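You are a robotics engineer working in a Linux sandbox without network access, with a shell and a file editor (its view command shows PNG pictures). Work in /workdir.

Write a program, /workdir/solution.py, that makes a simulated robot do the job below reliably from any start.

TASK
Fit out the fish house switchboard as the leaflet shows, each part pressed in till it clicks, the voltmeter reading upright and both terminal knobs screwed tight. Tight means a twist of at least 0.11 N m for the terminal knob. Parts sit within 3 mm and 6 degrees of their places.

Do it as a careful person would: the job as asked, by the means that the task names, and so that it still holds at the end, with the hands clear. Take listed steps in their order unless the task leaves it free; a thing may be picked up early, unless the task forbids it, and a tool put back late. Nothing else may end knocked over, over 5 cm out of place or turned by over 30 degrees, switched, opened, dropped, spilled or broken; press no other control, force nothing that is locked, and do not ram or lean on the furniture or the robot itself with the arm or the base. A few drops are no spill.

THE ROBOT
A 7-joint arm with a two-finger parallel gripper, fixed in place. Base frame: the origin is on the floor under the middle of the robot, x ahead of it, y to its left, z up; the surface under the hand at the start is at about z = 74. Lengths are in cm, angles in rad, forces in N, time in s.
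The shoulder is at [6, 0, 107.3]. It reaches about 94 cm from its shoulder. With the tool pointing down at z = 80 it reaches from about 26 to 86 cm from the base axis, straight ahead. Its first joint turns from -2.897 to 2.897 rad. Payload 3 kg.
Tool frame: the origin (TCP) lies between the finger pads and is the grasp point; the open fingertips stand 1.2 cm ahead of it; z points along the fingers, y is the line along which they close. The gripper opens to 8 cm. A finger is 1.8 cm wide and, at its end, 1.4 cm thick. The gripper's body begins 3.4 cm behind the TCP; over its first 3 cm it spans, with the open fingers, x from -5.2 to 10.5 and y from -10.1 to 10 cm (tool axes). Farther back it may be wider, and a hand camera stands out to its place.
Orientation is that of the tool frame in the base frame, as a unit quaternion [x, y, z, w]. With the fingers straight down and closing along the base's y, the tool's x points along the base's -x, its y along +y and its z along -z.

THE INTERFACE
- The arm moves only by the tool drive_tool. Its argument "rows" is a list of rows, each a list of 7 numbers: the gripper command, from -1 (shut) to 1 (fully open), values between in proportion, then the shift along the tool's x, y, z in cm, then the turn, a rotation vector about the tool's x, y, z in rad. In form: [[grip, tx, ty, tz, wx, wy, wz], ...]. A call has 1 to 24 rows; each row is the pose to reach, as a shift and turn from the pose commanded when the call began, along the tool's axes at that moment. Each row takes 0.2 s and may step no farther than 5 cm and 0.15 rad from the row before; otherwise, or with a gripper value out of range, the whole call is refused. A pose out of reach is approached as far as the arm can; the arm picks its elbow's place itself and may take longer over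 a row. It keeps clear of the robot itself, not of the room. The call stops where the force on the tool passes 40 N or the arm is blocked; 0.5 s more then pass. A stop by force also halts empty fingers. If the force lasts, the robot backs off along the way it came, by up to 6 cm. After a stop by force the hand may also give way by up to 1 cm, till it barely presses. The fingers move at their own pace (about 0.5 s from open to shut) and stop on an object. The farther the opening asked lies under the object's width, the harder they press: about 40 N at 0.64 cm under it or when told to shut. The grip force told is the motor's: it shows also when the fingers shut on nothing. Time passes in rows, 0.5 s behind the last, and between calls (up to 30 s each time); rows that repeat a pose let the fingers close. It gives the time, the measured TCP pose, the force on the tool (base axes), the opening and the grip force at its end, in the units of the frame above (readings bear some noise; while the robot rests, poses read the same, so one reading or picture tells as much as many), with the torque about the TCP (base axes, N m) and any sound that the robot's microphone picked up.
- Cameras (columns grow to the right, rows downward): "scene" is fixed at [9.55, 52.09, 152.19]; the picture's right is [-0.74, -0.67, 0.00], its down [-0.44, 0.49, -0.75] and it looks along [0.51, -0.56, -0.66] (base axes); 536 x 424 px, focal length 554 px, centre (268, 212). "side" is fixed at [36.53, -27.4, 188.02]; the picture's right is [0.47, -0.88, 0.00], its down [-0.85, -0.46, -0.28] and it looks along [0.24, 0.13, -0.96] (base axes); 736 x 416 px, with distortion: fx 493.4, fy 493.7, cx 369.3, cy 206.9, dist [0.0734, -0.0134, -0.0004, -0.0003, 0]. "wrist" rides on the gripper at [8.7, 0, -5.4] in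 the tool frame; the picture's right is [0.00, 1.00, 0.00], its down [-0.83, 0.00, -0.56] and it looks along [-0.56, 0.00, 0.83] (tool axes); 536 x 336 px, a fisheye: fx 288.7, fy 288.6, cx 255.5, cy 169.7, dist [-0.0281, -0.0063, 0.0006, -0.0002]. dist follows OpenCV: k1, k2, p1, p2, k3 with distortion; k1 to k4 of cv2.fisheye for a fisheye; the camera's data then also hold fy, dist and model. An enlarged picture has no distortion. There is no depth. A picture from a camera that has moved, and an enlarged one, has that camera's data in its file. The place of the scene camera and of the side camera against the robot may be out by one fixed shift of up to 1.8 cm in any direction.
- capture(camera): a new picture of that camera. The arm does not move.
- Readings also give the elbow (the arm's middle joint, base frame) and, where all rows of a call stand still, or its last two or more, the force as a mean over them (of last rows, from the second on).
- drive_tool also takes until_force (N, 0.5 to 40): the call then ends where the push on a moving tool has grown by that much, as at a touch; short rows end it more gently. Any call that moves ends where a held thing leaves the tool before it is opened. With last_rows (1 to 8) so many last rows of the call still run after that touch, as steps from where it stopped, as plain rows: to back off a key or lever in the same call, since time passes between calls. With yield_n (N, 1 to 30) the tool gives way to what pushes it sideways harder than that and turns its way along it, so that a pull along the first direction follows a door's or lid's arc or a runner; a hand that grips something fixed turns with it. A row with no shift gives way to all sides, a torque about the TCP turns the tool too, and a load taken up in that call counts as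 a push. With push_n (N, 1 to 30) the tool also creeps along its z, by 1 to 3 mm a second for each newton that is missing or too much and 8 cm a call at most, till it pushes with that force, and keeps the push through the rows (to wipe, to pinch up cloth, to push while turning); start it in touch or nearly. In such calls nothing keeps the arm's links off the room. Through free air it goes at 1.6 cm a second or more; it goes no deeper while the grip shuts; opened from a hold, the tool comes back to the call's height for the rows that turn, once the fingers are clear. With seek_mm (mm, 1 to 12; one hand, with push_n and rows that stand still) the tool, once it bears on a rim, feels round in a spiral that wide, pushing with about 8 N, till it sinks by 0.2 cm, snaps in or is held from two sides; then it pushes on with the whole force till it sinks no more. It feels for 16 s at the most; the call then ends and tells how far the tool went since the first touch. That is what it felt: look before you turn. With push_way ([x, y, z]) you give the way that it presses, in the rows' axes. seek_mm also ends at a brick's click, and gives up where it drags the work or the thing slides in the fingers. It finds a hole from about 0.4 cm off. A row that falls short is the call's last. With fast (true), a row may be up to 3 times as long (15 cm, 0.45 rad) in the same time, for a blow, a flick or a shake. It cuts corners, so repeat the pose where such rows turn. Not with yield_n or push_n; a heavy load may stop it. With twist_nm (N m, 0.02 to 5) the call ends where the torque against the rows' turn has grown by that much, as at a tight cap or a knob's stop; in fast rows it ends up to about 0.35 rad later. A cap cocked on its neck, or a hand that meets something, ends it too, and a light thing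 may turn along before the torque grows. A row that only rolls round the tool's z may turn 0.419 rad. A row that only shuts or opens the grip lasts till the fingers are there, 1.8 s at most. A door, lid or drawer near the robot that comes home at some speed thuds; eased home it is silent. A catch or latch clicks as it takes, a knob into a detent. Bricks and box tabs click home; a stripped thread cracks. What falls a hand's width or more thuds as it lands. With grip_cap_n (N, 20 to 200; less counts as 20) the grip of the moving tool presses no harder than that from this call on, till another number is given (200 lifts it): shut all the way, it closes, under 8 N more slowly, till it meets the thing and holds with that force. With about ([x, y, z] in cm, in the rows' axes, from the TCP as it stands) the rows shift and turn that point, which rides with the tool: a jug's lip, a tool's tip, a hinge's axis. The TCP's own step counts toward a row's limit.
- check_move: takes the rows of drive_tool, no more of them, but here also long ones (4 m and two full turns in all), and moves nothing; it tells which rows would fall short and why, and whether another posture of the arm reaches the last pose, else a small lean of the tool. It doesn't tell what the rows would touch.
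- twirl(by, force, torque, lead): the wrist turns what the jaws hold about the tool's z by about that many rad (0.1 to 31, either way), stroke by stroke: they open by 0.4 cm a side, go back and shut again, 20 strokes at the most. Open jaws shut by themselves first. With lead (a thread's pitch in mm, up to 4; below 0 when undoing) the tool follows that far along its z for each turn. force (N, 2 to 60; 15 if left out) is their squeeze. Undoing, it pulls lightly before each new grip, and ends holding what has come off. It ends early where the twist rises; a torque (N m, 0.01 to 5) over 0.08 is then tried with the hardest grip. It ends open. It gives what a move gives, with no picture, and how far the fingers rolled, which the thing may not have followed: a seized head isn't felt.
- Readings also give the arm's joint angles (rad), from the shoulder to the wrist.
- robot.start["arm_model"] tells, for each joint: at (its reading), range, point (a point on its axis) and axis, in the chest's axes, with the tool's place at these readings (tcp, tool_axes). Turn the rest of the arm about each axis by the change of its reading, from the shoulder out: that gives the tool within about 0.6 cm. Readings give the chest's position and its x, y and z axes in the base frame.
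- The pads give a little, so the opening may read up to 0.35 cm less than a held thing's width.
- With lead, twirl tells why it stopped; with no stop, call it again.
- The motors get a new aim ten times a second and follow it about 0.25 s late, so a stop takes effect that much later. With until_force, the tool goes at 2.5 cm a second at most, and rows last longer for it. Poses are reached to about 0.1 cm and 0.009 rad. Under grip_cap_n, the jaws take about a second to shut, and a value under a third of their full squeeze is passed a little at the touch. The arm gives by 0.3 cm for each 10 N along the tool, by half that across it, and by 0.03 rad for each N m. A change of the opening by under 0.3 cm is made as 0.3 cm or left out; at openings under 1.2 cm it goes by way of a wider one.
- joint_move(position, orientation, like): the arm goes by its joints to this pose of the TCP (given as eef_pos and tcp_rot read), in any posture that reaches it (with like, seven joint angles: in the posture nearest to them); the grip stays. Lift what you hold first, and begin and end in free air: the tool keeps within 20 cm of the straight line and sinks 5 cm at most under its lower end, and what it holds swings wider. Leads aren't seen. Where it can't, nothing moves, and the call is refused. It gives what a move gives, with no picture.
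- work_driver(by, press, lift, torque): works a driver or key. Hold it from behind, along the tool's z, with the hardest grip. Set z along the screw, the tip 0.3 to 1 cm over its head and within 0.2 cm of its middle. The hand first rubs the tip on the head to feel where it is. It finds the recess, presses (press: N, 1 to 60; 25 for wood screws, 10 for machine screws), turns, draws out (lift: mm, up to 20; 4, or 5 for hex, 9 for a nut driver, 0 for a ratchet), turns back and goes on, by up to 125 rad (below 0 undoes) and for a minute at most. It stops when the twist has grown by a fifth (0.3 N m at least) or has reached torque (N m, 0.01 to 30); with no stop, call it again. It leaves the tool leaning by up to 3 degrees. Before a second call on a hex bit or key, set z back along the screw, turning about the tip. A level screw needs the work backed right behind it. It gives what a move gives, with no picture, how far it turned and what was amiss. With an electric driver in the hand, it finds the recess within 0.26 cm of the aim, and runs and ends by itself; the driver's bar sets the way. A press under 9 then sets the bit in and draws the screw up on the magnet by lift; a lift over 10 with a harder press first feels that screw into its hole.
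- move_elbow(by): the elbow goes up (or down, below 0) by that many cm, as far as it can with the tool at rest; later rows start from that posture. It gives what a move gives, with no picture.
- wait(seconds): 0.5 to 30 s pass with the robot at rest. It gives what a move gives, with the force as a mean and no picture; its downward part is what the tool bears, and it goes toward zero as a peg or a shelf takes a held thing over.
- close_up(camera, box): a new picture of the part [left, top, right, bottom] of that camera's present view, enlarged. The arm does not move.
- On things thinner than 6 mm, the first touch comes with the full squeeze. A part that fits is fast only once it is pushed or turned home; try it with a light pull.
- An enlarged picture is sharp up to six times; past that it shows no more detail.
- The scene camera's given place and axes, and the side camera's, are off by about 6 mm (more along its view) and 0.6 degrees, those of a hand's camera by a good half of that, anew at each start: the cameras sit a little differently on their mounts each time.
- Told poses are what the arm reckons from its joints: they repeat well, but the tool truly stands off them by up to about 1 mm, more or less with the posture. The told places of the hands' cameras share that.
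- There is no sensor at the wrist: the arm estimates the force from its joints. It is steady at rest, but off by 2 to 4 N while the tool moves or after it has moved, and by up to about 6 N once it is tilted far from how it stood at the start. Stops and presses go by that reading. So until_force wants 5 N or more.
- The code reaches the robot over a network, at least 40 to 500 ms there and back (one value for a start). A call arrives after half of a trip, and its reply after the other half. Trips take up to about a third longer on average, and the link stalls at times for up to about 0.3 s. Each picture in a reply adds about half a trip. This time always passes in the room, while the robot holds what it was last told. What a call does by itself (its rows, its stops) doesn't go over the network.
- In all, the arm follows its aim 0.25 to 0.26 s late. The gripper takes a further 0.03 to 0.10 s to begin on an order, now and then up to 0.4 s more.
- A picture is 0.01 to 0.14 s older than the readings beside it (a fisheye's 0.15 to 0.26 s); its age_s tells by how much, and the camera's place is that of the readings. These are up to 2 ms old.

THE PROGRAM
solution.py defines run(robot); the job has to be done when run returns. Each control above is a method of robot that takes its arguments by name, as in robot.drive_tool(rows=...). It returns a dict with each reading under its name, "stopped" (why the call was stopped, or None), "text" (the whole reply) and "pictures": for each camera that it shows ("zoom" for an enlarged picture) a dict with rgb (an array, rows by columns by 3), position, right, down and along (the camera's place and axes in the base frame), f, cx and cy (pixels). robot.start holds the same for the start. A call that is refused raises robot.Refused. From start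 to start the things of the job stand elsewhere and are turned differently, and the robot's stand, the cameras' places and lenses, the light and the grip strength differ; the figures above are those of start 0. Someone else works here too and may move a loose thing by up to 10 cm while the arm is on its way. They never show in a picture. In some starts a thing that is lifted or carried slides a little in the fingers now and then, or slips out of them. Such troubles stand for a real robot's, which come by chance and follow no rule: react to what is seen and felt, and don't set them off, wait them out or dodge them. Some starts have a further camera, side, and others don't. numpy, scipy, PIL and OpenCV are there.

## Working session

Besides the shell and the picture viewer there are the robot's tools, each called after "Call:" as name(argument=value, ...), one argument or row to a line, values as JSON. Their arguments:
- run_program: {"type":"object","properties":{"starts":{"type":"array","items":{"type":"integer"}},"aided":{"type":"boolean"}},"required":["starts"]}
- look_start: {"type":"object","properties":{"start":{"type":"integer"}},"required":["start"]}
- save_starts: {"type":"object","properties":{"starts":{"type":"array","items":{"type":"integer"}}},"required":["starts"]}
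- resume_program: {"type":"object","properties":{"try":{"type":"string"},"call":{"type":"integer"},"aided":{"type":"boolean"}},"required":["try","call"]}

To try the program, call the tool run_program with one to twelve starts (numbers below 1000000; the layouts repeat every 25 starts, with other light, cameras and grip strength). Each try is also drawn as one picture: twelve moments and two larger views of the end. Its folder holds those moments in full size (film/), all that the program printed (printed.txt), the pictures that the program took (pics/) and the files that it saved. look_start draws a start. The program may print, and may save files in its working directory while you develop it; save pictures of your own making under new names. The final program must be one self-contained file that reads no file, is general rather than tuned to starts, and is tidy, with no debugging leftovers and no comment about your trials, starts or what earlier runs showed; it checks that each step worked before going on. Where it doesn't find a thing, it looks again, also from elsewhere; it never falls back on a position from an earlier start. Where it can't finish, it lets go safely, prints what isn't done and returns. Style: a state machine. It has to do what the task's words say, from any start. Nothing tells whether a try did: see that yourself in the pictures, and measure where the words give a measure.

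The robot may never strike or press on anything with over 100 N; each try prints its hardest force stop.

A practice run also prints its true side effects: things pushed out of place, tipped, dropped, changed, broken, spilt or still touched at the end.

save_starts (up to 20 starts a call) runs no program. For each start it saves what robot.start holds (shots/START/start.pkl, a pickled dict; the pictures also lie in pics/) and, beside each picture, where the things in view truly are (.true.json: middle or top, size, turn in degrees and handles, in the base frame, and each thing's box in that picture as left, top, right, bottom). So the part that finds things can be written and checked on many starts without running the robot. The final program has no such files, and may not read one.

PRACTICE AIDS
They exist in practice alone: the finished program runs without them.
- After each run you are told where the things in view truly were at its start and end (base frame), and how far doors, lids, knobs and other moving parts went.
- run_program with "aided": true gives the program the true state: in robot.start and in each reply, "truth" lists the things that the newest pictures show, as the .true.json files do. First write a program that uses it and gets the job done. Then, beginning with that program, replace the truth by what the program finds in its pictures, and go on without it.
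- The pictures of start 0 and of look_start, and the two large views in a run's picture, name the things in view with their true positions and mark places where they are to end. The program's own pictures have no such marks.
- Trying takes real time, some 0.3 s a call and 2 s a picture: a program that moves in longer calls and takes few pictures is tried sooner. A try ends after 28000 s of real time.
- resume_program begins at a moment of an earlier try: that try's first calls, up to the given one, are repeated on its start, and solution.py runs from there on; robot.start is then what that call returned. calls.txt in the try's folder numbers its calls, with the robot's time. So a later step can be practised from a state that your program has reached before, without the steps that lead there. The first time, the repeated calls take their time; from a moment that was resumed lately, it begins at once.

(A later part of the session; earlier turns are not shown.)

```bash
cd /workdir && cat src/a_geom.py src/b_models.py
```

```text
"""Fits out the fish house switchboard in the leaflet's order.

Lengths are in cm and poses are 4 x 4 matrices. Everything is found with the wrist
camera, by laying known shapes over its pictures.
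"""
import copy
import itertools
from collections import Counter
from dataclasses import dataclass, field
from enum import Enum, auto
from functools import cached_property

import cv2
import numpy as np
from scipy import ndimage
from scipy.spatial.transform import Rotation

X, Y, Z = np.eye(3)


# ---------------------------------------------------------------- poses

def pose(place=(0, 0, 0), axes=None):
    out = np.eye(4)
    out[:3, 3] = place
    if axes is not None:
        out[:3, :3] = axes
    return out


def poses_from(places, axes):
    out = np.tile(np.eye(4), (len(places), 1, 1))
    out[:, :3, 3], out[:, :3, :3] = places, axes
    return out


def turn(axis, degrees):
    return pose(axes=Rotation.from_rotvec(np.asarray(axis, float) * np.radians(degrees)).as_matrix())


def nudge(six):
    """The pose given by a shift and a rotation vector."""
    return pose(six[:3], Rotation.from_rotvec(six[3:]).as_matrix())


def as_six(transform):
    return np.r_[transform[:3, 3], Rotation.from_matrix(transform[:3, :3]).as_rotvec()]


def inverse(transform):
    back = transform[:3, :3].T
    return pose(-back @ transform[:3, 3], back)


def apply(transform, points):
    return np.asarray(points, float) @ transform[:3, :3].T + transform[:3, 3]


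def raised(transform, by):
    return pose(by * Z) @ transform


def unit(vectors):
    return vectors / np.maximum(np.linalg.norm(vectors, axis=-1, keepdims=True), 1e-12)


def heading(vector):
    return np.degrees(np.arctan2(vector[1], vector[0]))


def wrapped(degrees):
    return (degrees + 180) % 360 - 180


def angle_between(a, b):
    return np.degrees(np.arccos(np.clip(unit(a) @ unit(b), -1, 1)))


# ---------------------------------------------------------------- solids

class Solid:
    """A convex body of one paint: a stack of rings with equally many corners."""

    def __init__(self, rings, paint, fillet=0.0):
        rings = np.asarray(rings, float)
        self.paint, self.fillet, self.axes = paint, fillet, np.eye(3)
        levels, corners = rings.shape[:2]
        self.points = rings.reshape(-1, 3)
        self.middle = self.points.mean(0)
        self.radius = np.linalg.norm(self.points - self.middle, axis=1).max()
        onward = np.roll(rings, -1, axis=1)
        sides = np.cross(onward[:-1] - rings[:-1], rings[1:] - rings[:-1]).reshape(-1, 3)
        cap = np.cross(rings[0], onward[0]).sum(0)
        normals = unit(np.vstack([sides, cap, cap]))
        anchors = np.vstack([rings[:-1].reshape(-1, 3), rings[0, 0], rings[-1, 0]])
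        self.normals = normals * np.sign(((anchors - self.middle) * normals).sum(1))[:, None]
        self.offsets = (anchors * self.normals).sum(1)

        index = np.arange(levels * corners).reshape(levels, corners)
        walls = index[:-1]
        below = np.vstack([np.full(corners, len(sides)), walls])
        above = np.vstack([walls, np.full(corners, len(sides) + 1)])
        around = np.stack([index, np.roll(index, -1, 1), below, above], -1)
        upward = np.stack([walls, index[1:], np.roll(walls, 1, 1), walls], -1)
        self.is_print = np.linalg.norm(rings[-1].mean(0) - rings[0].mean(0)) < 0.02
        self.edges = around[-1] if self.is_print else np.vstack([around.reshape(-1, 4), upward.reshape(-1, 4)])

    def moved(self, transform, paint=None):
        out = copy.copy(self)
        out.paint, out.axes = paint or self.paint, transform[:3, :3] @ self.axes
        out.points, out.middle = apply(transform, self.points), apply(transform, self.middle)
        out.normals = self.normals @ transform[:3, :3].T
        out.offsets = self.offsets + out.normals @ transform[:3, 3]
        return out

    def hit(self, origin, rays):
        """How far each ray runs before it enters the body (infinite for a miss)."""
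        out = np.full(len(rays), np.inf)
        gap = self.middle - origin
        near = gap @ gap - (rays @ gap) ** 2 < self.radius ** 2
        slope = rays[near] @ self.normals.T
        reach = (self.offsets - self.normals @ origin) / np.where(np.abs(slope) < 1e-9, 1e-9, slope)
        enter = np.where(slope <= -1e-9, reach, -np.inf).max(1)
        leave = np.where(slope > -1e-9, reach, np.inf).min(1)
        out[near] = np.where((enter < leave) & (enter > 0), enter, np.inf)
        return out


def prism(outline, low, high, paint, fillet=0.0):
    outline = np.asarray(outline, float)
    return Solid([np.c_[outline, np.full(len(outline), z)] for z in (low, high)], paint, fillet)


def box(at, size, low, high, paint, fillet=0.0):
    return prism(np.add(at, np.multiply([(-1, -1), (1, -1), (1, 1), (-1, 1)], size) / 2), low, high, paint, fillet)


def lathe(at, profile, paint, corners=32):
    """A round body from its (radius, height) pairs."""
    angles = np.arange(corners) * 2 * np.pi / corners
    circle = np.c_[np.cos(angles), np.sin(angles)]
    return Solid([np.c_[np.add(at, r * circle), np.full(corners, z)] for r, z in profile], paint)


def patch(at, size, height, paint):
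    """A flat print: a rectangle, or a disc where the size is one number."""
    if np.ndim(size) == 0:
        return lathe(at, [(size / 2, height), (size / 2, height + 0.004)], paint)
    return box(at, size, height, height + 0.004, paint)


def moved(solids, transform, paint=None):
    return [solid.moved(transform, paint) for solid in solids]


def cast(solids, origin, rays):
    """For each ray, the index of the first solid that it meets (or -1) and the distance."""
    depths = np.array([solid.hit(origin, rays) for solid in solids])
    depth = depths.min(0)
    return np.where(np.isfinite(depth), depths.argmin(0), -1), depth


FAR = 3.0


class Blocks:
    """The boxes round some solids, for telling how near other boxes come to them."""

    def __init__(self, solids, grown=0.0):
        solids = [solid for solid in solids if not solid.is_print]
        low, high = (np.array([end(solid.points @ solid.axes, 0) for solid in solids]) for end in (np.min, np.max))
        self.axes, self.middles = np.array([solid.axes for solid in solids]), (low + high) / 2
        self.halves = (high - low) / 2 + grown
        self.poses = poses_from((self.axes @ self.middles[:, :, None])[:, :, 0], self.axes)

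    def gaps(self, poses, halves):
        """For each row of boxes, a lower bound of its distance from the nearest block, FAR at the most."""
        count, each = poses.shape[:2]
        poses, halves = poses.reshape(-1, 4, 4), np.broadcast_to(halves, (count, each, 3)).reshape(-1, 3)
        offsets = (poses[:, :3, 3] @ np.hstack(self.axes)).reshape(-1, len(self.middles), 3) - self.middles
        near = (np.abs(offsets) - self.halves).max(2) < np.linalg.norm(halves, axis=1)[:, None] + FAR
        theirs, mine = np.nonzero(near)
        own = poses[theirs, :3, :3].transpose(0, 2, 1) @ self.axes[mine]
        ways = unit(np.concatenate([np.broadcast_to(np.eye(3), own.shape), own]
                                   + [np.cross(axis, own) + 1e-6 * axis for axis in np.eye(3)], 1))
        apart = (np.abs(ways @ offsets[theirs, mine, :, None]) - np.abs(ways) @ self.halves[mine, :, None]
                 - np.abs(ways @ own.transpose(0, 2, 1)) @ halves[theirs, :, None])
        gaps = np.full(count, FAR)
        np.minimum.at(gaps, theirs // each, apart.max((1, 2)))
        return gaps

    def gaps_to(self, others, frames):
        """The same for other blocks, carried in each of the frames."""
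        return self.gaps(frames[:, None] @ others.poses, others.halves)

    def lowest(self, frames):
        """The height of the lowest corner, with the blocks carried in each of the frames."""
        ups = (frames[:, None] @ self.poses)[:, :, 2]
        return (ups[:, :, 3] - (np.abs(ups[:, :, :3]) * self.halves).sum(2)).min(1)


# ---------------------------------------------------------------- the things

# The board's frame lies in the middle of its top, x to the right and y up as its print reads.
BOARD_SIZE, BOARD_HEIGHT = (30.0, 19.0), 4.2
COLUMNS, ROUND_ROW, RELAY_ROW, ROCKER_ROW = (-11.5, -5.8, -0.1), 5.8, 0.0, -6.0
FUSE_BLOCK = (9.3, -3.0)
FUSE_SLOTS = [(FUSE_BLOCK[0] + dx, FUSE_BLOCK[1] + dy) for dy in (2.6, 0, -2.6) for dx in (-1.25, 1.25)]
FUSE_COLOURS = ("red", "yellow", "blue", "red", "yellow", "blue")
STUDS = {"red": (6.8, 6.2), "dark": (11.8, 6.2)}
RIM_HEIGHT, SOCKET_HEIGHT, STUD_FOOT, STUD_TOP = 0.2, 1.4, 0.8, 1.7
ROUND_HOLES = [(x, ROUND_ROW) for x in COLUMNS] + [(COLUMNS[2], RELAY_ROW)]
ROCKER_HOLES = [(x, ROCKER_ROW) for x in COLUMNS]
FOUR = [(a, b) for a in (-1, 1) for b in (-1, 1)]


def board_solids():
    solids = [box((0, 0), BOARD_SIZE, -BOARD_HEIGHT, 0, "grey")]
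    solids += [box((side * 16.1, 0), (2.2, 3.0), -BOARD_HEIGHT, 0.7 - BOARD_HEIGHT, "any") for side in (-1, 1)]
    solids += [lathe(at, [(2.0, 0), (2.0, RIM_HEIGHT)], "dark") for at in ROUND_HOLES]
    solids += [box(at, (2.9, 3.9), 0, RIM_HEIGHT, "dark") for at in ROCKER_HOLES]
    for x in COLUMNS[:2]:
        solids.append(box((x, RELAY_ROW), (3.4, 3.4), 0, SOCKET_HEIGHT, "slate"))
        solids += [patch((x + 0.8 * a, RELAY_ROW + 0.8 * b), (0.97, 0.38), SOCKET_HEIGHT, "recess") for a, b in FOUR]
    solids += [box(FUSE_BLOCK, (5.0, 7.8), 0, 0.38, "dark"), box(FUSE_BLOCK, (5.0, 7.8), 0.38, SOCKET_HEIGHT, "white")]
    for (x, y), colour in zip(FUSE_SLOTS, FUSE_COLOURS):
        solids.append(patch((x, y), (1.7, 0.33), SOCKET_HEIGHT, "recess"))
        solids.append(patch((x + np.sign(x - FUSE_BLOCK[0]) * 2.75, y), (1.6, 1.2), 0, colour + " print"))
    for colour, at in STUDS.items():
        solids.append(lathe(at, [(1.09, 0), (1.09, STUD_FOOT - 0.1), (0.99, STUD_FOOT)], colour))
        solids.append(patch(at, 1.2, STUD_FOOT, "brass"))
        solids.append(lathe(at, [(0.3, STUD_FOOT), (0.3, STUD_TOP)], "any", 12))
    return solids


BOARD = board_solids()

# The rack's frame lies in the middle of its top.
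RACK_SIZE, RACK_HEIGHT = (12.8, 7.2), 1.8
RACK_SLOTS = [(x, y) for y in (-1.8, 1.8) for x in (-4.2, 0, 4.2)]
RACK = ([box((0, 0), RACK_SIZE, -RACK_HEIGHT, 0, "timber")]
        + [patch(at, (1.64, 0.17), 0, "slit") for at in RACK_SLOTS])

# The leaflet's frame lies in the middle of its foot, on the bench, y pointing away from its reader.
LEAFLET_SIZE, LEAFLET_LEAN = (42.0, 30.0), 28.0
LEAFLET = [box((0, LEAFLET_SIZE[1] / 2), LEAFLET_SIZE, -0.3, 0, "paper").moved(turn(X, 90 - LEAFLET_LEAN))]
LEAFLET_FOOT = ([box((0, 6), (LEAFLET_SIZE[0], 12), -0.3, 0, "paper").moved(turn(X, 90 - LEAFLET_LEAN))]
                + [box((0, -1.5), (LEAFLET_SIZE[0] + 6, 3), -0.1, 0, "bench")]
                + [box((side * 22.5, 3), (3, 6), -0.1, 0, "bench") for side in (-1, 1)])
EASEL = [box((0, (y + 15) / 2), (LEAFLET_SIZE[0], 15 - y), 0, 1.88 * y, "any") for y in (3, 6, 9, 12)]

# The board is screwed to the middle of its bench. The walls and the shelf keep to these bounds round it.
BENCH_HALF = (68.0, 40.0)
WALLS = [box((0, 60), (400, 40), -80, 100, "any"), box((88, 0), (40, 400), -80, 100, "any"),
         box((0, 51), (400, 40), 31, 100, "any")]


@dataclass(frozen=True, eq=False)
class Grip:
    """A way to hold a part: the line along which the jaws close, the spot, the width there, and if it bears a push."""
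    axis: np.ndarray
    height: float
    width: float
    firm: bool = True


@dataclass(eq=False)
class Kind:
    """A sort of part. Its frame lies in the face that it is seated on, z pointing out of the board.

    It looks the same after a turn of `repeat` degrees. Over its seat, it begins to go in at the height
    `entry` and then sinks freely down to the height `catch`.
    """
    name: str
    family: str
    colour: str
    solids: list
    grips: list
    lying: list
    repeat: int
    entry: float
    catch: float
    points: np.ndarray = field(init=False)
    rests: list = field(init=False)

    def __post_init__(self):
        self.points = np.vstack([solid.points for solid in self.solids if not solid.is_print])
        self.middle = (self.points.min(0) + self.points.max(0)) / 2
        self.radius = np.linalg.norm(self.points - self.middle, axis=1).max()
        self.depth = -self.points[:, 2].min()
        self.top = self.points[:, 2].max()
        self.hull = [box(self.middle[:2], np.ptp(self.points, axis=0)[:2], -self.depth, self.top, "any")]
        self.is_round = self.family in ("round", "knob")
        self.rests = [self.settled(attitude) for attitude in [np.eye(4)] + self.lying]

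    def settled(self, attitude):
        """The pose in which the part, turned like that, rests on z = 0 with its middle over the origin."""
        shift = -apply(attitude, self.middle)
        shift[2] = -apply(attitude, self.points)[:, 2].min()
        return pose(shift) @ attitude


def blade(at, width, length, thickness):
    half, tip = width / 2, 0.12
    outline = [(-half, 0), (-half, tip - length), (tip - half, -length),
               (half - tip, -length), (half, tip - length), (half, 0)]
    return prism(outline, -thickness / 2, thickness / 2, "metal").moved(pose((*at, 0)) @ turn(X, 90))


def all_round(height, width):
    return [Grip(turn(Z, angle)[:3, 0], height, width) for angle in range(0, 180, 15)]


UPSIDE_DOWN = turn(X, 180)


def fuse(colour):
    solids = [box((0, 0), (1.85, 0.46), 0, 1.02, colour, 0.04), box((0, 0), (1.9, 0.5), 1.02, 1.23, colour, 0.04)]
    solids += [blade((side * 0.465, 0), 0.52, 0.65, 0.065) for side in (-1, 1)]
    return Kind(colour + " fuse", "fuse", colour, solids, [Grip(X, 1.0, 1.88, False), Grip(Y, 0.55, 0.48)],
                [turn(X, 89), turn(Y, 90), UPSIDE_DOWN], 180, 0.65, 0.38)


def relay():
    solids = [box((0, 0), (2.8, 2.8), 0, 2.5, "ivory", 0.12)]
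    solids += [blade((0.8 * a, 0.8 * b), 0.63, 1.1, 0.08) for a, b in FOUR]
    solids += [patch((0, side * 1.05), (2.5, 0.2), 2.5, "ink") for side in (-1, 1)]
    grips = [Grip(axis, height, 2.8, firm) for axis in (X, Y) for height, firm in ((1.3, True), (2.1, False))]
    return Kind("relay", "relay", "pale", solids, grips, [turn(Y, 90), turn(X, 90), UPSIDE_DOWN], 180, 1.1, 0.5)


def rocker(colour):
    solids = [box((0, 0), (2.0, 3.02), -1.98, 0, "dark", 0.17), box((0, 0), (2.44, 3.47), 0, 0.9, colour, 0.1)]
    for side in (-1, 1):
        wedge = [(0, 0.9), (side * 1.34, 0.9), (side * 1.34, 1.29), (0, 1.05)]
        solids.append(prism(wedge, -0.96, 0.96, colour).moved(turn(Z, 90) @ turn(X, 90)))
    return Kind(colour + " rocker", "rocker", colour, solids, [Grip(X, 0.5, 2.44), Grip(Y, 0.5, 3.47)],
                [turn(Y, 82.8), turn(X, 82.8), UPSIDE_DOWN], 180, 2.0, 0.7)


def round_part(name, colour, head_paint, face, repeat):
    solids = [lathe((0, 0), [(1.23, -2.6), (1.41, -2.42), (1.41, 0)], "dark"),
              lathe((0, 0), [(1.8, 0), (1.8, 0.88), (1.68, 1.0)], head_paint)] + face
    lying = [turn(Y, 81.1)] + ([UPSIDE_DOWN] if name != "lamp" else [])
    return Kind(name, "round", colour, solids, all_round(0.5, 3.6), lying, repeat, 2.6, 0.15)


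def dial():
    pivot = pose((0, -0.19, 0))
    marks = [patch((0, 0), 3.0, 1.0, "white"),
             prism([(-0.11, -1.18), (0.11, -1.18), (0.21, -0.37), (-0.21, -0.37)], 1.004, 1.008, "ink")]
    marks += [patch((0, 1.22), (0.08, 0.27), 1.004, "ink").moved(pivot @ turn(Z, a)) for a in (-61, -30, 0, 30, 61)]
    return marks + [patch((0, 0.58), (0.09, 1.16), 1.008, "red print").moved(pivot @ turn(Z, 69))]


def knob(colour):
    solids = [lathe((0, 0), [(0.985, 0), (0.985, 1.58), (0.81, 1.79)], colour)]
    name = "red knob" if colour == "red" else "black knob"
    return Kind(name, "knob", colour, solids, all_round(0.85, 2.0), [turn(Y, 90), UPSIDE_DOWN], 0, 0.9, 0.58)


FUSES = {colour: fuse(colour) for colour in ("red", "yellow", "blue")}
ROCKERS = {colour: rocker(colour) for colour in ("green", "blue", "red")}
KNOBS = {colour: knob(colour) for colour in STUDS}
RELAY = relay()
COVER = Kind("fuse cover", "cover", "pale",
             [box((0, 0), (5.66, 8.45), 0, 2.4, "clear", 0.05), patch((0, 0), (2.8, 1.0), 2.4, "white")],
             [Grip(X, 1.35, 5.66)], [turn(Y, 90), turn(X, 90), UPSIDE_DOWN], 180, 0.8, 0.15)
VOLTMETER = round_part("voltmeter", "pale", "chrome", dial(), 360)
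CHARGER = round_part("USB charger", "blue", "blue",
                     [patch((0, side * 0.45), (1.27, 0.48), 1.0, "ink") for side in (-1, 1)], 180)
OUTLET = round_part("power outlet", "dark", "dark",
                    [patch((0, 0), 2.39, 1.0, "metal"), patch((0, 0), 2.08, 1.004, "dark"),
                     patch((0, 0), 0.5, 1.008, "brass")], 0)
LAMP = round_part("lamp", "orange", "orange",
                  [lathe((0, 0), [(1.5 * np.cos(a), 1.0 + 1.12 * np.sin(a)) for a in np.radians([0, 20, 40, 60, 78])],
                         "orange", 24)], 0)

# The leaflet's steps in their order: each part with its place on the board.
STEPS = ([(FUSES[colour], pose((*at, SOCKET_HEIGHT))) for at, colour in zip(FUSE_SLOTS, FUSE_COLOURS)]
         + [(COVER, pose((*FUSE_BLOCK, 0.6)))]
         + [(KNOBS[colour], pose((*at, STUD_FOOT))) for colour, at in STUDS.items()]
         + [(kind, pose((*at, RIM_HEIGHT))) for kind, at in zip((VOLTMETER, CHARGER, OUTLET, LAMP), ROUND_HOLES)]
         + [(RELAY, pose((x, RELAY_ROW, SOCKET_HEIGHT))) for x in COLUMNS[:2]]
         + [(kind, pose((*at, RIM_HEIGHT))) for kind, at in zip(ROCKERS.values(), ROCKER_HOLES)])
KINDS = list(dict.fromkeys(kind for kind, _ in STEPS))

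# The hand, in the tool's frame.
FULL_OPENING, TIP, PAD_HALF, LONGEST_SLIDE = 8.0, 1.2, 0.9, 2.0
CAMERA_MOUNT = pose((8.66, 0, -5.32)) @ turn(Y, -34.16) @ turn(Z, 90)
HAND_BODY = [box((0, 0), (4.0, 20.2), -6.5, -3.4, "any"), box((0, 0), (6.2, 20.4), -12.0, -6.5, "any"),
             box((-4.0, 0), (2.5, 3.6), -9.8, -4.6, "any"), box((0, 0), (9.0, 9.0), -26.0, -12.0, "any"),
             box((0, 0), (2.7, 2.7), -2.6, -0.15, "any").moved(CAMERA_MOUNT),
             box((0, 0), (8.0, 1.8), -0.8, 0.8, "any").moved(pose((5.8, 0, -9.0)) @ turn(Y, -30))]


def fingers(opening, grown=0.0):
    solids = []
    for side in (-1, 1):
        for inner, outer, half, back, front in ((0, 1.45, PAD_HALF, -0.9, TIP), (0.7, 2.7, 1.05, -3.4, -0.9)):
            solids.append(box((0, side * (opening + inner + outer) / 2), np.add((2 * half, outer - inner), 2 * grown),
                              back - grown, front + grown, "any"))
    return solids
```

```bash
cd /workdir && cat src/h_planner.py
```

```text
# ---------------------------------------------------------------- planning

PAD = np.array(list(itertools.product(np.linspace(-PAD_HALF, PAD_HALF, 19), np.linspace(-PAD_HALF, TIP, 22))))
LOOSE_TILTS, FITTING_TILTS = (0, 6, 12, 18, 24, 32, 44, 47, 50, -6, -12, -24), (0, 8, 16, -8, 24)
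SHORTFALLS = (0, 8, 16, 24, 30)
THIN, JAW_PLAY, RELEASE, DRAG = 0.45, 1.3, 0.85, 5.0


@dataclass
class Grasp:
    """A tool pose for taking a part at some spot. Its width is None where the jaws meet the part askew."""
    tool: np.ndarray
    spot: np.ndarray
    width: float
    opening: float
    cost: float


@dataclass
class Transfer:
    """One journey of a part, onto the "board", the "rack" or the "bench" or as a "drag", and how many will follow it."""
    part: Part
    grasp: Grasp
    goal: np.ndarray
    onto: str
    cost: float
    to_follow: int

    @property
    def held(self):
        """The part's pose in the tool's frame."""
        return inverse(self.grasp.tool) @ self.part.pose


def tools_of(grasps):
    return np.reshape([grasp.tool for grasp in grasps], (-1, 4, 4))


def pinch(spot, across, up, tilt, rise, clearance):
    """The tool pose whose pads cover a spot that lies so high over a floor, with their corners clear of that floor."""
    ahead = np.cross(up, across)
    sine, cosine = np.sin(np.radians(tilt)), np.cos(np.radians(tilt))
    heights = PAD @ (sine, -cosine)
    lift = max(clearance - heights.min(), rise - heights.mean())
    covering = PAD[heights + lift < max(2 * rise, clearance + THIN)]
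    place = spot + (lift - rise) * up - (covering @ (cosine, sine)).mean() * ahead
    return pose(place, np.c_[ahead, across, -up]) @ turn(Y, tilt)


def fitting_grasps(part, tilt):
    """Grasps from above that leave free all that goes into the board."""
    return [Grasp(part.pose @ pinch(grip.height * Z, side * grip.axis, Z, tilt, grip.height, grip.height - 0.35),
                  apply(part.pose, grip.height * Z), grip.width, min(grip.width + JAW_PLAY, FULL_OPENING), 0)
            for grip in part.kind.grips if grip.firm for side in (1, -1)]


def loose_grasps(part, yaws=()):
    """Grasps with level jaws: at the part's grips and, askew, across its middle along the given headings."""
    corners, floor = apply(part.pose, part.kind.points), part.floor
    lines = [(part.pose[:3, :3] @ grip.axis, apply(part.pose, grip.height * Z), grip.width) for grip in part.kind.grips]
    lines = [(unit(across * (1, 1, 0)), spot, width) for across, spot, width in lines if abs(across[2]) < 0.14]
    lines += [(turn(Z, yaw)[:3, 0], part.middle, None) for yaw in yaws]
    grasps = []
    for (across, spot, width), side, tilt in itertools.product(lines, (1, -1), LOOSE_TILTS):
        rise = spot[2] - floor
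        span = 2 * np.abs((corners - spot) @ across).max()
        tool = pinch(spot, side * across, Z, tilt, rise, 0 if rise < THIN else 0.2)
        cost = abs(tilt) / 25 + (0 if width else 4 + 3 * span / part.kind.radius)
        if span < FULL_OPENING - 0.5:
            grasps.append(Grasp(tool, spot, width, min(span + JAW_PLAY, FULL_OPENING), cost))
    return grasps


def scant_grasps(part, grasps):
    """The grasps with less play in the jaws, and shifted every way in which the pads' rims still catch the part."""
    floor, top = part.floor, apply(part.pose, part.kind.points)[:, 2].max()
    can_rise = top - floor > 1.4 and not (part.kind.is_round and 25 < part.slant < 155)
    heights = np.arange(floor + 0.025, top, 0.05)
    scant = []
    for grasp, rise in itertools.product(grasps, (0, 1) if can_rise else (0,)):
        lifted = raised(grasp.tool, rise * (top - 0.8 - FINGER_BLOCKS.lowest(grasp.tool[None])[0]))
        ahead, line = np.cross(Z, lifted[:3, 1]), grasp.spot * (1, 1, 0) + np.outer(heights, Z)
        for shift in np.arange(-1.25, 1.3, 0.25):
            on_pad = (line - lifted[:3, 3] - shift * ahead) @ lifted[:3, :3]
            covered = 0.05 * ((np.abs(on_pad[:, 0]) < PAD_HALF - 0.1) & (np.abs(on_pad[:, 2]) < TIP - 0.05)).sum()
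            if covered >= min(0.5, 0.45 * (top - floor)):
                scant.append(Grasp(pose(shift * ahead) @ lifted, grasp.spot, None if rise else grasp.width,
                                   grasp.opening - JAW_PLAY / 2, grasp.cost + 4 * abs(shift) + rise))
    return scant


def turned_over(part, grasp, slant, height):
    """The part, turned about the jaws' line to a slant and set on z = 0; None if the hand would hit a floor that much lower.

    A squat part, or one that is laid down, may be let go short of that slant and of the floor: it topples the rest of the way.
    """
    across, axis = grasp.tool[:3, 1], part.pose[:3, 2]
    whole = wrapped(slant - np.degrees(np.arctan2(np.cross(Z, axis) @ across, axis[2])))
    topples = slant != 0 or part.kind.family in ("knob", "cover")
    for short in SHORTFALLS if topples else SHORTFALLS[:1]:
        attitude = part.kind.settled(turn(across, whole - np.sign(whole) * short) @ pose(axes=part.pose[:3, :3]))
        tool = (attitude @ inverse(part.pose) @ grasp.tool)[None]
        fall = max(0, -FINGER_BLOCKS.lowest(tool)[0] - height)
        if fall < (0.4 if topples else 0.05) and BODY_BLOCKS.lowest(tool)[0] + height + fall > 0.2 * topples:
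            return raised(attitude, fall)
    return None


class Planner:
    """Works out a part's next journey.

    An upright part is fitted. One that lies is first stood up, a fuse in the rack, and one on its head is
    first laid down. A part that can't be taken in the way that this needs is first shifted to a better spot.
    """

    def __init__(self, pilot):
        self.pilot, self.room = pilot, pilot.room
        self.failed, self.tried, self.taken = [], [], []

    def next_journey(self, parts, seat):
        """The journey that brings one of the parts nearest to the seat, or None."""
        plans = [plan for plan in (self.plan(part, seat) for part in parts) if plan]
        if plans:
            return min(plans, key=lambda plan: 20 * plan.to_follow + plan.cost)
        shifts = (self.shifting(part, self.room.obstacles([part])) for part in parts)
        drags = (self.dragging(part, self.room.obstacles([part])) for part in parts if not self.room.is_on_rack(part))
        resorts = itertools.chain(drags, shifts) if len(self.tried) % 3 == 2 else itertools.chain(shifts, drags)
        return self.clearing(parts, seat) or next(filter(None, resorts), None)

    def plan(self, part, seat, without=()):
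        """The part's next journey, with the likeliest sort of grasp that serves, or None."""
        world = self.room.obstacles([part, *without])
        if part.slant < 25:
            tilts = FITTING_TILTS[:1] if part.kind.family == "knob" else FITTING_TILTS
            choices = (self.fittings(part, seat, tilt, world) for tilt in tilts)
        else:
            choices = (self.turnings(part, self.grasps(part, scant), world) for scant in (False, True))
        for onward in filter(None, choices):
            for best in self.best_grasps(part, [t.grasp for t in onward], world, [t.cost for t in onward]):
                return onward[best]
            shift = None if self.room.is_in_slot(part) else self.shifting(part, world, onward)
            if shift:
                return shift
        return None

    def clearing(self, parts, seat):
        """A journey that takes another part out of the way of one of these."""
        for part in parts:
            spots = [part.middle] + [self.room.rack[:3, 3]] * (part.kind.family == "fuse")
            others = sorted((other for other in self.room.loose if other is not part),
                            key=lambda other: np.linalg.norm(np.subtract(spots, other.middle), axis=1).min())[:6]
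            for count in range(1, len(others) + 1):
                wanted = self.plan(part, seat, others[:count])
                if wanted:
                    poses = (wanted.grasp.tool, wanted.goal @ inverse(wanted.held))
                    kept = [solid for tool in poses for solid in moved(HAND_BODY + fingers(wanted.grasp.opening), tool)]
                    kept = Blocks(kept)
                    for other in sorted(others[:count], key=lambda other: kept.gaps_to(Blocks(other.kind.hull), other.pose[None])):
                        transfer = self.shifting(other, self.room.obstacles([other]), kept_free=kept)
                        if transfer:
                            return transfer
        return None

    def reachable(self, tools, gaps, costs, world, wanted=1):
        """The indices of the cheapest few poses that have room for the hand and that the arm gets to from above."""
        order = np.argsort(costs + 2 * np.maximum(1.2 - gaps, 0))
        order, found = order[((gaps > 0.15) & self.pilot.arm.within_span(tools))[order]], []
        for batch in np.array_split(order, len(order) // 80 + 1) if len(order) else []:
            both = np.concatenate([tools[batch], self.pilot.hover(tools[batch])])
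            found += list(batch[self.pilot.arm_fits(both, world).reshape(2, -1).all(0)])
            if len(found) >= wanted:
                break
        return found[:wanted]

    def grasps(self, part, scant, yaws=()):
        """The loose grasps in which the hand keeps clear of the part itself and of what it rests on."""
        grasps = loose_grasps(part, yaws)
        grasps = scant_grasps(part, grasps) if scant else grasps
        tools, openings = tools_of(grasps), [grasp.opening for grasp in grasps]
        itself = Blocks(part.solids)
        gaps = np.where(np.less(openings, FULL_OPENING), itself.gaps_to(BODY_BLOCKS, tools),
                        self.pilot.hand_gaps(tools, openings, itself))
        gaps = np.minimum(gaps, BODY_BLOCKS.lowest(tools) - part.floor)
        return [grasp for grasp, gap in zip(grasps, gaps) if gap > 0.18]

    def best_grasps(self, part, grasps, world, costs, wanted=1, spare=0.15):
        """The indices of the cheapest few grasps that can be made where the part is."""
        if not grasps:
            return []
        tools, openings = tools_of(grasps), [grasp.opening for grasp in grasps]
        lift = pose(0.45 * Z * (part.floor > self.room.bench + 0.5))
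        gaps = self.pilot.hand_gaps(lift @ tools, openings, world) + 0.05 - spare
        return self.reachable(tools, gaps, self.with_failures(tools, costs), world, wanted)

    def with_failures(self, tools, costs):
        """The costs of some poses, with those of getting there and of being like a pose that has failed."""
        costs = np.array(costs) + self.pilot.efforts(tools)
        for tool in self.failed:
            unlike = (np.abs(tools - tool)[:, :3] / (1, 1, 1, 5)).max((1, 2))
            costs += 6 * (unlike < 0.3) + 6 * (unlike < 0.05)
        return costs

    def fittings(self, part, seat, tilt, world):
        """All grasps of that tilt with which the upright part could be put on its seat."""
        goals = np.array([seat @ turn(Z, yaw) for yaw in range(0, 360, part.kind.repeat or 45)])
        options = []
        for grasp in fitting_grasps(part, tilt):
            tools = goals @ inverse(part.pose) @ grasp.tool
            gaps = self.pilot.hand_gaps(pose(0.3 * Z) @ tools, grasp.width + RELEASE, world)
            costs = self.pilot.efforts(tools, grasp.tool) + np.maximum(0.8 - gaps, 0) + abs(tilt)
            options += [Transfer(part, grasp, goals[i], "board", costs[i], 0)
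                        for i in self.reachable(tools, gaps, costs, world)]
        return options

    def turnings(self, part, grasps, world):
        """Those of the grasps with which the part could be stood up or, from its head, laid down."""
        kind, options = part.kind, []
        slants = [0] if part.slant < 135 else np.multiply((1, -1), angle_between(kind.rests[1][:3, 2], Z))
        for grasp, slant in itertools.product(grasps, slants):
            into_rack = kind.family == "fuse" and slant == 0
            attitude = turned_over(part, grasp, slant, (RACK_HEIGHT - kind.depth) * into_rack)
            if attitude is None:
                continue
            option = (self.placing(part, grasp, self.rack_goals(part), "rack", world, 0.6) if into_rack
                      else self.placing(part, grasp, self.bench_goals(kind, attitude, world), "bench", world))
            if option:
                on_edge = kind.family == "fuse" and abs(attitude[2, 0]) > 0.7
                option.cost += grasp.cost + abs(abs(slant) - angle_between(attitude[:3, 2], Z)) / 5 + 10 * on_edge
                options.append(option)
        return options

    def shifting(self, part, world, onward=(), kept_free=None):
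        """A journey over the bench, to a spot where one of the onward journeys can begin."""
        goals = self.bench_goals(part.kind, part.kind.settled(pose(axes=part.pose[:3, :3])), world)
        if kept_free:
            goals = goals[kept_free.gaps_to(Blocks(part.kind.hull), goals) > 2]
        if onward:
            good = set()
            for transfer in sorted(onward, key=lambda transfer: transfer.cost)[::len(onward) // 4 + 1]:
                tools = goals @ inverse(transfer.held)
                gaps = np.minimum(world.gaps_to(BODY_BLOCKS, tools), world.gaps_to(FINGER_BLOCKS, tools) - 1) - 1.3
                good.update(self.reachable(tools, gaps, self.detours(part, goals), world, 60))
            goals = goals[sorted(good)]
        for scant in (False, True) if len(goals) else ():
            grasps = self.grasps(part, scant, heading(self.room.board[:3, 0]) + np.arange(0, 180, 10))
            for i in self.best_grasps(part, grasps, world, [grasp.cost for grasp in grasps], 8, 0 if scant else 0.15):
                transfer = self.placing(part, grasps[i], goals, "bench", world)
                if transfer:
                    transfer.to_follow = 1 + scant + max([0] + [other.to_follow for other in onward])
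                    return transfer
        return None

    def dragging(self, part, world):
        """A pull with the shut fingertips on top of a part that the jaws can't take, to where it has more room.

        It goes toward the part's foot if it can, so that one that stands on a narrow side topples the right way.
        """
        shape, shares = Blocks(part.kind.solids), np.linspace(0, 1, 6)
        paths = np.array([[pose(share * DRAG * turn(Z, yaw)[:3, 0]) for share in shares] for yaw in range(0, 360, 15)])
        places = (paths @ raised(part.pose, 0.25)).reshape(-1, 4, 4)
        gaps = world.gaps_to(shape, places).reshape(len(paths), -1)
        over_holes = self.room.holes().gaps_to(shape, places).reshape(len(paths), -1)[:, -1] < 0
        far = np.linalg.norm((paths[:, -1] @ part.pose)[:, :2, 3] - self.pilot.arm.shoulder[:2], axis=1) - 70
        costs = np.maximum(far, 0) / 2 + 6 * over_holes - gaps.sum(1) + paths[:, -1, :3, 3] @ part.pose[:3, 2] / 2
        top = np.r_[part.middle[:2], apply(part.pose, part.kind.points)[:, 2].max()]
        shifts = [0 * X] + [part.kind.radius / 2 * turn(Z, yaw)[:3, 0] for yaw in range(0, 360, 45)]
        tools, efforts = [], []
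        for yaw, tilt, shift in itertools.product(range(0, 360, 15), (0, 15, 30, 45, -15), shifts):
            tool = leaning((0, 0, 0), yaw, tilt)
            tools.append(pose(top + shift - apply(tool, (-np.sign(tilt) * PAD_HALF, 0, TIP))) @ tool)
            efforts.append(abs(tilt) / 5 + 8 * np.linalg.norm(shift) / part.kind.radius)
        tools = np.array(tools)
        for way in [way for way in np.argsort(costs) if gaps[way].min() > min(gaps[way, 0], 0.2) - 0.05][:6]:
            along = (paths[way, :, None] @ tools).reshape(-1, 4, 4)
            room_for_hand = self.pilot.hand_gaps(along, 0, world).reshape(len(shares), -1).min(0)
            for i in self.reachable(tools, room_for_hand, self.with_failures(tools, efforts), world, 8):
                if self.pilot.arm_fits(paths[way, 1:] @ tools[i], world).all():
                    return Transfer(part, Grasp(tools[i], top, None, 0, 0), paths[way, -1] @ part.pose, "drag", 0, 3)
        return None

    def putting_back(self, transfer, held):
        """The journey to a free spot of the bench for a part in the jaws, turned as it was taken."""
        part, world = transfer.part, self.room.obstacles()
        attitude = pose(axes=transfer.grasp.tool[:3, :3] @ held[:3, :3])
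        part = Part(part.kind, pose(self.pilot.hand.aim[:3, 3]) @ attitude)
        grasp = Grasp(part.pose @ inverse(held), part.middle, transfer.grasp.width, transfer.grasp.opening, 0)
        return self.placing(part, grasp, self.bench_goals(part.kind, part.kind.settled(attitude), world), "bench", world, 0.4)

    def rack_goals(self, part):
        goals = [self.room.rack @ pose((*slot, 0)) @ turn(Z, yaw) for slot in RACK_SLOTS for yaw in (0, 180)]
        return np.reshape([goal for goal in goals if all(np.linalg.norm(other.middle - goal[:3, 3]) > 3
                                                         for other in self.room.loose if other is not part)], (-1, 4, 4))

    def bench_goals(self, kind, attitude, world):
        """Poses in free spots of the bench, at a handy distance from the arm and away from the bench's edge."""
        spots = poses_from([self.room.on_bench(x, y) for x in range(-52, 53, 4) for y in range(-33, 12, 4)], np.eye(3))
        distances = np.linalg.norm(spots[:, :2, 3] - self.pilot.arm.shoulder[:2], axis=1)
        free = (distances > 43) & (distances < 72) & (world.gaps(spots[:, None], [kind.radius] * 3) > 2)
        for place in self.taken:
            free &= np.linalg.norm(spots[:, :3, 3] - place, axis=1) > 14
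        spots = spots[free]
        return (spots[:, None] @ np.array([turn(Z, yaw) @ attitude for yaw in range(0, 360, 30)])).reshape(-1, 4, 4)

    def detours(self, part, goals):
        """What each goal costs for being out of the way, too near the arm to be taken from above, or tried before."""
        places = (part.middle, self.room.board[:3, 3], self.pilot.arm.shoulder, *self.tried)
        there, onward, out, *tried = (np.linalg.norm((goals[:, :3, 3] - place)[:, :2], axis=1) for place in places)
        return (there + onward) / 20 + np.maximum(50 - out, 0) + sum(5 * (distance < 6) for distance in tried)

    def placing(self, part, grasp, goals, onto, world, short=0.0):
        """The journey to the best of the goals, or None. The hand may stop short of them by some height."""
        if not len(goals):
            return None
        tools = pose(short * Z) @ goals @ inverse(part.pose) @ grasp.tool
        gaps = self.pilot.hand_gaps(tools, grasp.opening, world) - 0.1
        costs = self.pilot.efforts(tools, grasp.tool) + self.detours(part, goals)
        for i in self.reachable(tools, gaps, costs, world):
            return Transfer(part, grasp, goals[i], onto, costs[i] + 2 * max(1.2 - gaps[i], 0), 1 + (part.slant > 135))
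        return None
```

```bash
cd /workdir && cat src/i_scout.py; cat src/j_job.py | head -230
```

```text
# ---------------------------------------------------------------- keeping track of the parts

NEAR_SPOTS = [(0, 12), (33, 10), (33, -20), (0, -20), (-33, -20), (-33, 10)]
ALL_SPOTS = [(x * side, y) for y, side in ((15, 1), (-7, -1), (-27, 1)) for x in (-44, -22, 0, 22, 44)]
BOARD_SPOTS = [(x, y) for y in (-4.5, 4.5) for x in (-10, 0, 10)]


class Reason(Enum):
    """Why a point is worth a look."""
    SEARCH = auto()
    PATCH = auto()
    DOUBT = auto()


def count_near(point, others, distance):
    return sum(np.linalg.norm((point - other)[:2]) < distance for other in others)


class Scout:
    """Keeps what is known of the room in step with what the camera sees."""

    def __init__(self, hand, room):
        self.hand, self.room = hand, room
        self.leads, self.followed, self.dismissed, self.doubted = [], [], [], []
        self.rack_support = 0.0

    def wanted(self):
        return Counter(kind for kind, _ in STEPS[len(self.room.fitted):])

    def missing(self):
        return self.wanted() - Counter(part.kind for part in self.room.loose)

    def knows_next(self):
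        """Whether all is found that the next step needs."""
        room = self.room
        due = [kind for kind, _ in STEPS[len(room.fitted):][:1]]
        return room.leaflet is not None and room.rack is not None and set(due) <= {part.kind for part in room.loose}

    def knows_all(self):
        return self.knows_next() and not self.missing()

    def solids_near(self, point, but=None):
        known = self.room.fixtures() + [solid for part in self.room.loose if part is not but for solid in part.hull]
        return [solid for solid in known if not solid.is_print and np.linalg.norm(solid.middle - point) < solid.radius + 9]

    def next_lead(self):
        """The next point that is worth a look, and from how far; or None."""
        while self.leads:
            point, distance, reason = self.leads.pop(0)
            known = [part.middle for part in self.room.loose] + self.dismissed
            is_new = reason is not Reason.PATCH or (not count_near(point, known, 3) and count_near(point, self.followed, 4) < 2)
            if reason is Reason.DOUBT or (is_new and not self.knows_all()):
                self.followed += [point] * (reason is Reason.PATCH)
                return point, distance
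        return None

    def plan_search(self, spots, distance, board_too=False):
        self.followed, self.dismissed, self.doubted = [], [], []
        self.leads += [(self.room.on_bench(*spot), distance, Reason.SEARCH) for spot in spots]
        self.leads += [(apply(self.room.board, (*spot, 0)), 22, Reason.SEARCH) for spot in BOARD_SPOTS * board_too]

    def look_round(self, point):
        """Puts the surroundings of a point first among the leads, on the bench and on the board."""
        self.followed, self.dismissed = [], []
        on_top = [apply(self.room.board, (*spot, 0)) for spot in BOARD_SPOTS]
        on_top = sorted((np.linalg.norm((spot - point)[:2]), i) for i, spot in enumerate(on_top))
        self.leads[:0] = [(np.r_[point[:2], self.room.bench], 30, Reason.DOUBT)] + [
            (apply(self.room.board, (*BOARD_SPOTS[i], 0)), 22, Reason.SEARCH) for distance, i in on_top if distance < 12]

    def measure_rack(self, guess):
        """Looks closely at a guess, and tells whether the rack is there. Of poses that agree, the surest is kept."""
        room = self.room
        others = [solid for solid in self.solids_near(guess[:3, 3]) if solid.paint != "timber"]
        view = self.hand.look(guess[:3, 3], 9)
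        rack, fit = refine(RACK, [view], guess, on_a_level(0.5, 3), 0.4, blockers=lambda _: others)
        has_moved = room.rack is None or np.abs((rack - room.rack) / (0.06, 0.06, 1, 0.5)).max() > 1
        if fit.support > (0.6 if has_moved else self.rack_support):
            room.rack, self.rack_support = rack, fit.support
        return fit.support > 0.6

    def find_fixtures(self, view):
        room = self.room
        if room.leaflet is None:
            room.leaflet = find_leaflet(view, room)
        if room.rack is None or (in_plain_view(view, room.rack[:3, 3], RACK_SIZE[0] / 2) and not self.measure_rack(room.rack)):
            guess = find_rack(view, room)
            if guess is not None:
                self.measure_rack(guess)

    def take_stock(self, point):
        """Forgets the parts that have gone from a wide picture, and takes a close look at each new patch in it."""
        room, view = self.room, self.hand.look()
        self.find_fixtures(view)
        looked, foreign = foreign_pixels(view, room)
        for part in list(room.loose):
            shadow = view.shadow_of(part.solids)
            if shadow.any() and looked[shadow].mean() > 0.9 and foreign[shadow].mean() < 0.12:
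                room.loose.remove(part)
        tried = []
        while self.missing():
            known = view.shadow_of(solid for part in room.loose for solid in part.solids)
            patches = [(middle, radius) for middle, radius
                       in blobs(view, foreign & ~ndimage.binary_dilation(known, iterations=4), room.bench + 1)
                       if radius < 9 and not count_near(middle, tried, 1) and count_near(middle, self.dismissed, 2) < 2]
            if not patches:
                break
            middle, radius = patches[0]
            tried.append(middle)
            if not in_plain_view(view, middle, radius):
                self.leads.append((middle, 28, Reason.PATCH))
            elif not self.identify(self.hand.look(middle, max(3, radius + 1.5)), middle, 0.7 * radius, self.wanted()):
                self.dismissed.append(middle)
        if self.missing() and room.is_over_board(point):
            self.identify(self.hand.look(point, 8), point, 6, self.missing())

    def doubts(self, part):
        """How often a second look has failed to find a part in this very place."""
        return count_near(part.middle, self.doubted, 0.4)

    def identify(self, view, middle, reach, kinds):
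        part = recognise(view, self.room, middle, max(reach, 1.5), kinds, self.solids_near(middle))
        if part is None or self.doubts(part) > 3 or any(np.linalg.norm(part.middle - p.middle) < 1 for p in self.room.loose):
            return None
        self.room.loose.append(part)
        return part

    def look_again(self, part):
        """Takes a close look at a part's place, and returns the part that is there now, or None.

        A part that was doubted before and has since been found in the same place again is taken on trust.
        """
        view = self.hand.look(part.middle, part.kind.radius + 1.5)
        if self.room.is_in_slot(part):
            spread = [0.1, 0.1, 0.02, 0.05, 0.05, 0.05]
        else:
            spread = on_a_level(0.3, 10) if part.is_at_rest else [0.25, 0.25, 0.25, 0.1, 0.1, 0.15]
        found, support = settle(view, part.kind, part.pose, spread, 0.3, self.solids_near(part.middle, part))
        self.room.loose.remove(part)
        if support < SURE:
            other = self.identify(view, part.middle, 1.5, self.wanted())
            self.doubted += [part.middle] * (other is None)
            if other or self.doubts(part) < 2:
                return other
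            found = part.pose
        alike = [found @ turn(Z, yaw) for yaw in range(0, 360, part.kind.repeat or 360)]
        self.room.loose.append(Part(part.kind, max(alike, key=lambda other: other[:3, 0] @ part.pose[:3, 0])))
        return self.room.loose[-1]




# ---------------------------------------------------------------- the job

BENCH_HEIGHT = 74.0
FIRST_VIEW, FIRST_BEARINGS = leaning((37, 0, BENCH_HEIGHT + 32), 180, 10), (0, -40, 40, -20, 20)
CALIBRATION_VIEWS = ((-14, 180, 50), (14, 180, 0), (14, 90, 0), (-14, 90, 50))
JOURNEYS_A_STEP, SEARCHES_A_STEP, LOOKS_A_STEP = 24, 3, 250
TOUCH, UPRIGHT = 10.0, 2.5
THREAD_PITCH, LEAST_TURN, MOST_TURN, KNOB_TWIST, LAST_TWIST = 1.0, 20.0, 120.0, 0.17, 0.35
SLOT_OFFSETS = [(0, y) for y in (0, 0.07, -0.07, 0.14, -0.14, 0.22, -0.22)] + [
    (x, y) for y in (0, 0.09, -0.09) for x in (0.12, -0.12)] + [(0, 0.31), (0, -0.31)]
SEAT_OFFSETS = [(0, 0)] + [tuple(r * turn(Z, yaw)[:2, 0]) for r in (0.16, 0.32) for yaw in (0, 180, 90, 270, 45, 225, 135, 315)]


class State(Enum):
    FIND_BOARD = auto()
    CALIBRATE = auto()
    SURVEY = auto()
    CHOOSE = auto()
    APPROACH = auto()
    GRASP = auto()
    DRAG = auto()
    CARRY = auto()
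    SET_DOWN = auto()
    STAND_IN_RACK = auto()
    ALIGN = auto()
    INSERT = auto()
    TURN_UPRIGHT = auto()
    PRESS = auto()
    PRESS_ON_TOP = auto()
    SCREW = auto()
    CHECK = auto()
    PUT_BACK = auto()
    RECOVER = auto()
    FINISH = auto()
    DONE = auto()


class Job:
    """The state machine. Each state has a method of its name, which returns the next state."""

    def __init__(self, robot):
        self.robot, self.hand = robot, Hand(robot)
        self.room = self.pilot = self.planner = self.scout = None
        self.bearings = list(FIRST_BEARINGS)
        self.transfer = self.held = self.seated = None
        self.journeys = self.searches = self.looks = 0
        self.is_fast = False

    def run(self, state=State.FIND_BOARD):
        while state is not State.DONE:
            try:
                state = getattr(self, state.name.lower())()
            except self.robot.Refused:
                state = {State.RECOVER: State.FINISH, State.FINISH: State.DONE}.get(state, State.RECOVER)
        for kind, _ in STEPS[len(self.room.fitted) if self.room else 0:]:
            print("Not fitted:", kind.name)

    @property
    def kind(self):
        return self.transfer.part.kind

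    @property
    def load(self):
        return Blocks(moved(self.kind.hull, self.held), LONGEST_SLIDE / 3)

    def holding(self):
        return self.held is not None and self.hand.opening > 0.2

    def travel(self, goals):
        """Goes to the first of the poses to which there is a way, and tells whether the hand arrived."""
        hand, world, load = self.hand, self.room.obstacles(), None if self.held is None else self.load
        shunned = self.room.holes() if load and self.kind.family in ("fuse", "knob") else None
        for goal in goals[:4]:
            stops = self.pilot.route(goal, world, load, shunned)
            if stops:
                up, over = stops[0][0], stops[-1][0]
                return ((up[2, 3] <= hand.aim[2, 3] or hand.glide_to(up))
                        and all(hand.swing_to(*stop) for stop in stops[1:])
                        and (over[2, 3] <= goal[2, 3] or hand.glide_to(goal)))
        return False

    def let_go(self, opening):
        """Takes the push off the part, opens the jaws and rises clear."""
        hand = self.hand
        hand.ease()
        hand.set_jaws(opening)
        self.held = None
        hand.move(raised(hand.aim, self.kind.top + 1.5))

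    # ---- getting to know the room

    def find_board(self):
        hand = self.hand
        if not self.bearings:
            return State.FINISH
        aloft = pose(hand.arm.shoulder * (1, 1, 0)) @ turn(Z, self.bearings.pop(0)) @ FIRST_VIEW
        hand.swing_to(aloft, hand.arm.solve(aloft)[0][0])
        view = hand.look()
        hand.lens.seating, hand.lens.gains = np.eye(4), bench_balance(view.raw)
        board = find_board(view, BENCH_HEIGHT)
        if board is None:
            return State.FIND_BOARD
        self.room = Room(board)
        self.pilot, self.scout = Pilot(hand, self.room), Scout(hand, self.room)
        self.planner = Planner(self.pilot)
        return State.CALIBRATE

    def calibrate(self):
        hand, room, views = self.hand, self.room, []
        for x, facing, tilt in CALIBRATION_VIEWS:
            target = apply(room.board, (x, 0, 0))
            if self.travel(self.pilot.viewpoints(target, 24, facing, [tilt])):
                views.append(hand.look(apply(room.board, (x / 2, 0, 0)), 17))
        if len(views) < 3 or min(calibrate(hand.lens, room, views, reach, 0.5) for reach in (1.2, 0.3)) < 0.7:
            self.room = None
            return State.FIND_BOARD
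        hand.lens.gains = np.median([bench_balance(view.raw) for view in views], 0)
        self.scout.plan_search(NEAR_SPOTS, 36)
        return State.SURVEY

    def survey(self):
        """Follows one lead after another. It searches the whole bench for what is missing, the more if that is due."""
        scout = self.scout
        lead = scout.next_lead()
        self.looks += 1
        if self.looks > LOOKS_A_STEP:
            return State.CHOOSE
        if lead is None:
            if scout.knows_all() or self.searches >= (1 if scout.knows_next() else SEARCHES_A_STEP):
                return State.CHOOSE
            self.searches += 1
            scout.plan_search(ALL_SPOTS, 24 + 4 * self.searches, board_too=True)
            return State.SURVEY
        self.hand.command_jaws(FULL_OPENING)
        if self.travel(self.pilot.viewpoints(*lead, facing=180 if self.room.leaflet is None else None)):
            scout.take_stock(lead[0])
        return State.SURVEY

    # ---- taking a part

    def choose(self):
        room = self.room
        if len(room.fitted) == len(STEPS) or self.journeys >= JOURNEYS_A_STEP or room.rack is None:
            return State.FINISH
        kind, seat = STEPS[len(room.fitted)]
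        self.journeys += 1
        self.transfer = self.planner.next_journey([part for part in room.loose if part.kind is kind], room.board @ seat)
        if self.transfer:
            return State.APPROACH
        if self.searches >= SEARCHES_A_STEP:
            return State.FINISH
        room.loose.clear()
        self.searches += 1
        self.scout.plan_search(NEAR_SPOTS, 32)
        return State.SURVEY

    def approach(self):
        """Hovers over the part and makes sure that it is still as the plan has it."""
        transfer = self.transfer
        planned, grasp = transfer.part, transfer.grasp
        self.hand.command_jaws(grasp.opening)
        if not self.travel(self.pilot.hover(grasp.tool[None])):
            return self.back_off()
        part = self.scout.look_again(planned)
        if part is None:
            self.scout.look_round(planned.middle)
            return State.SURVEY
        change = part.pose @ inverse(planned.pose)
        if (part.kind is not planned.kind or np.linalg.norm(part.middle - planned.middle) > 0.6
                or np.linalg.norm(as_six(change)[3:]) > 0.1):
            return State.CHOOSE
        transfer.part, grasp.tool = part, change @ grasp.tool
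        transfer.goal = change @ transfer.goal if transfer.onto == "drag" else transfer.goal
        return State.DRAG if transfer.onto == "drag" else State.GRASP

    def grasp(self):
        hand, part, grasp = self.hand, self.transfer.part, self.transfer.grasp
        feels_floor = FINGER_BLOCKS.lowest(grasp.tool[None])[0] < part.floor + 0.1
        if not hand.glide_to(self.pilot.hover(grasp.tool[None])[0]):
            return self.back_off()
        touched = not hand.glide_to(raised(grasp.tool, 0.25 * feels_floor), 1.0, until_force=TOUCH)
        if feels_floor and not touched:
            touched = hand.feel_down(grasp.tool[2, 3] - 0.65, 0.45)
        miss = hand.pose[:3, 3] - grasp.tool[:3, 3]
        if np.linalg.norm(miss[:2]) > 0.3 or abs(miss[2]) > 0.25:
            return self.back_off()
        floor_error = miss[2] * feels_floor
        if touched:
            hand.move(raised(grasp.tool, miss[2] + (0.02 if feels_floor else 0.1)))
        hand.set_jaws(0)
        if hand.opening < 0.25 or (grasp.width and not -0.4 < hand.opening - grasp.width < 0.15):
            hand.set_jaws(grasp.opening)
            return self.back_off()
        self.held = centred(inverse(hand.pose) @ raised(part.pose, floor_error), part.kind, grasp.width)
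        self.room.loose.remove(part)
        is_on_its_stud = part.kind.family == "knob" and np.linalg.norm((part.pose - self.transfer.goal)[:3, 3]) < part.kind.entry
        return State.SCREW if is_on_its_stud else State.CARRY

    def drag(self):
        hand, transfer = self.hand, self.transfer
        tool = transfer.grasp.tool
        if (hand.glide_to(self.pilot.hover(tool[None])[0]) and hand.glide_to(raised(tool, 0.4), 1.0, until_force=TOUCH)
                and hand.feel_down(tool[2, 3] - 1.0, 0.3)):
            hand.move(pose((*hand.aim[:2, 3], hand.pose[2, 3] - 0.4), hand.aim[:3, :3]), 0.25)
            hand.move(pose((transfer.goal - transfer.part.pose)[:3, 3]) @ hand.aim, 0.5, until_force=2 * TOUCH)
        self.planner.tried.append(transfer.part.middle)
        return self.back_off()

    def back_off(self):
        """Rises from a part that the jaws didn't take, and has its surroundings looked at anew."""
        self.planner.failed.append(self.transfer.grasp.tool)
        self.hand.move(self.pilot.hover(self.hand.aim[None])[0])
        if self.transfer.part in self.room.loose:
            self.room.loose.remove(self.transfer.part)
        self.scout.look_round(self.transfer.part.middle)
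        return State.SURVEY

    def carry(self):
        hand, transfer = self.hand, self.transfer
        hand.move(self.pilot.hover(hand.aim[None], self.load)[0])
        tool = transfer.goal @ inverse(self.held)
        over = (self.pilot.hover(tool[None], self.load)[0] if transfer.onto == "bench"
                else raised(tool, self.kind.entry + LONGEST_SLIDE))
        arrived = self.holding() and self.travel([over])
        if not self.holding():
            return State.RECOVER
        if not arrived:
            return State.PUT_BACK
```

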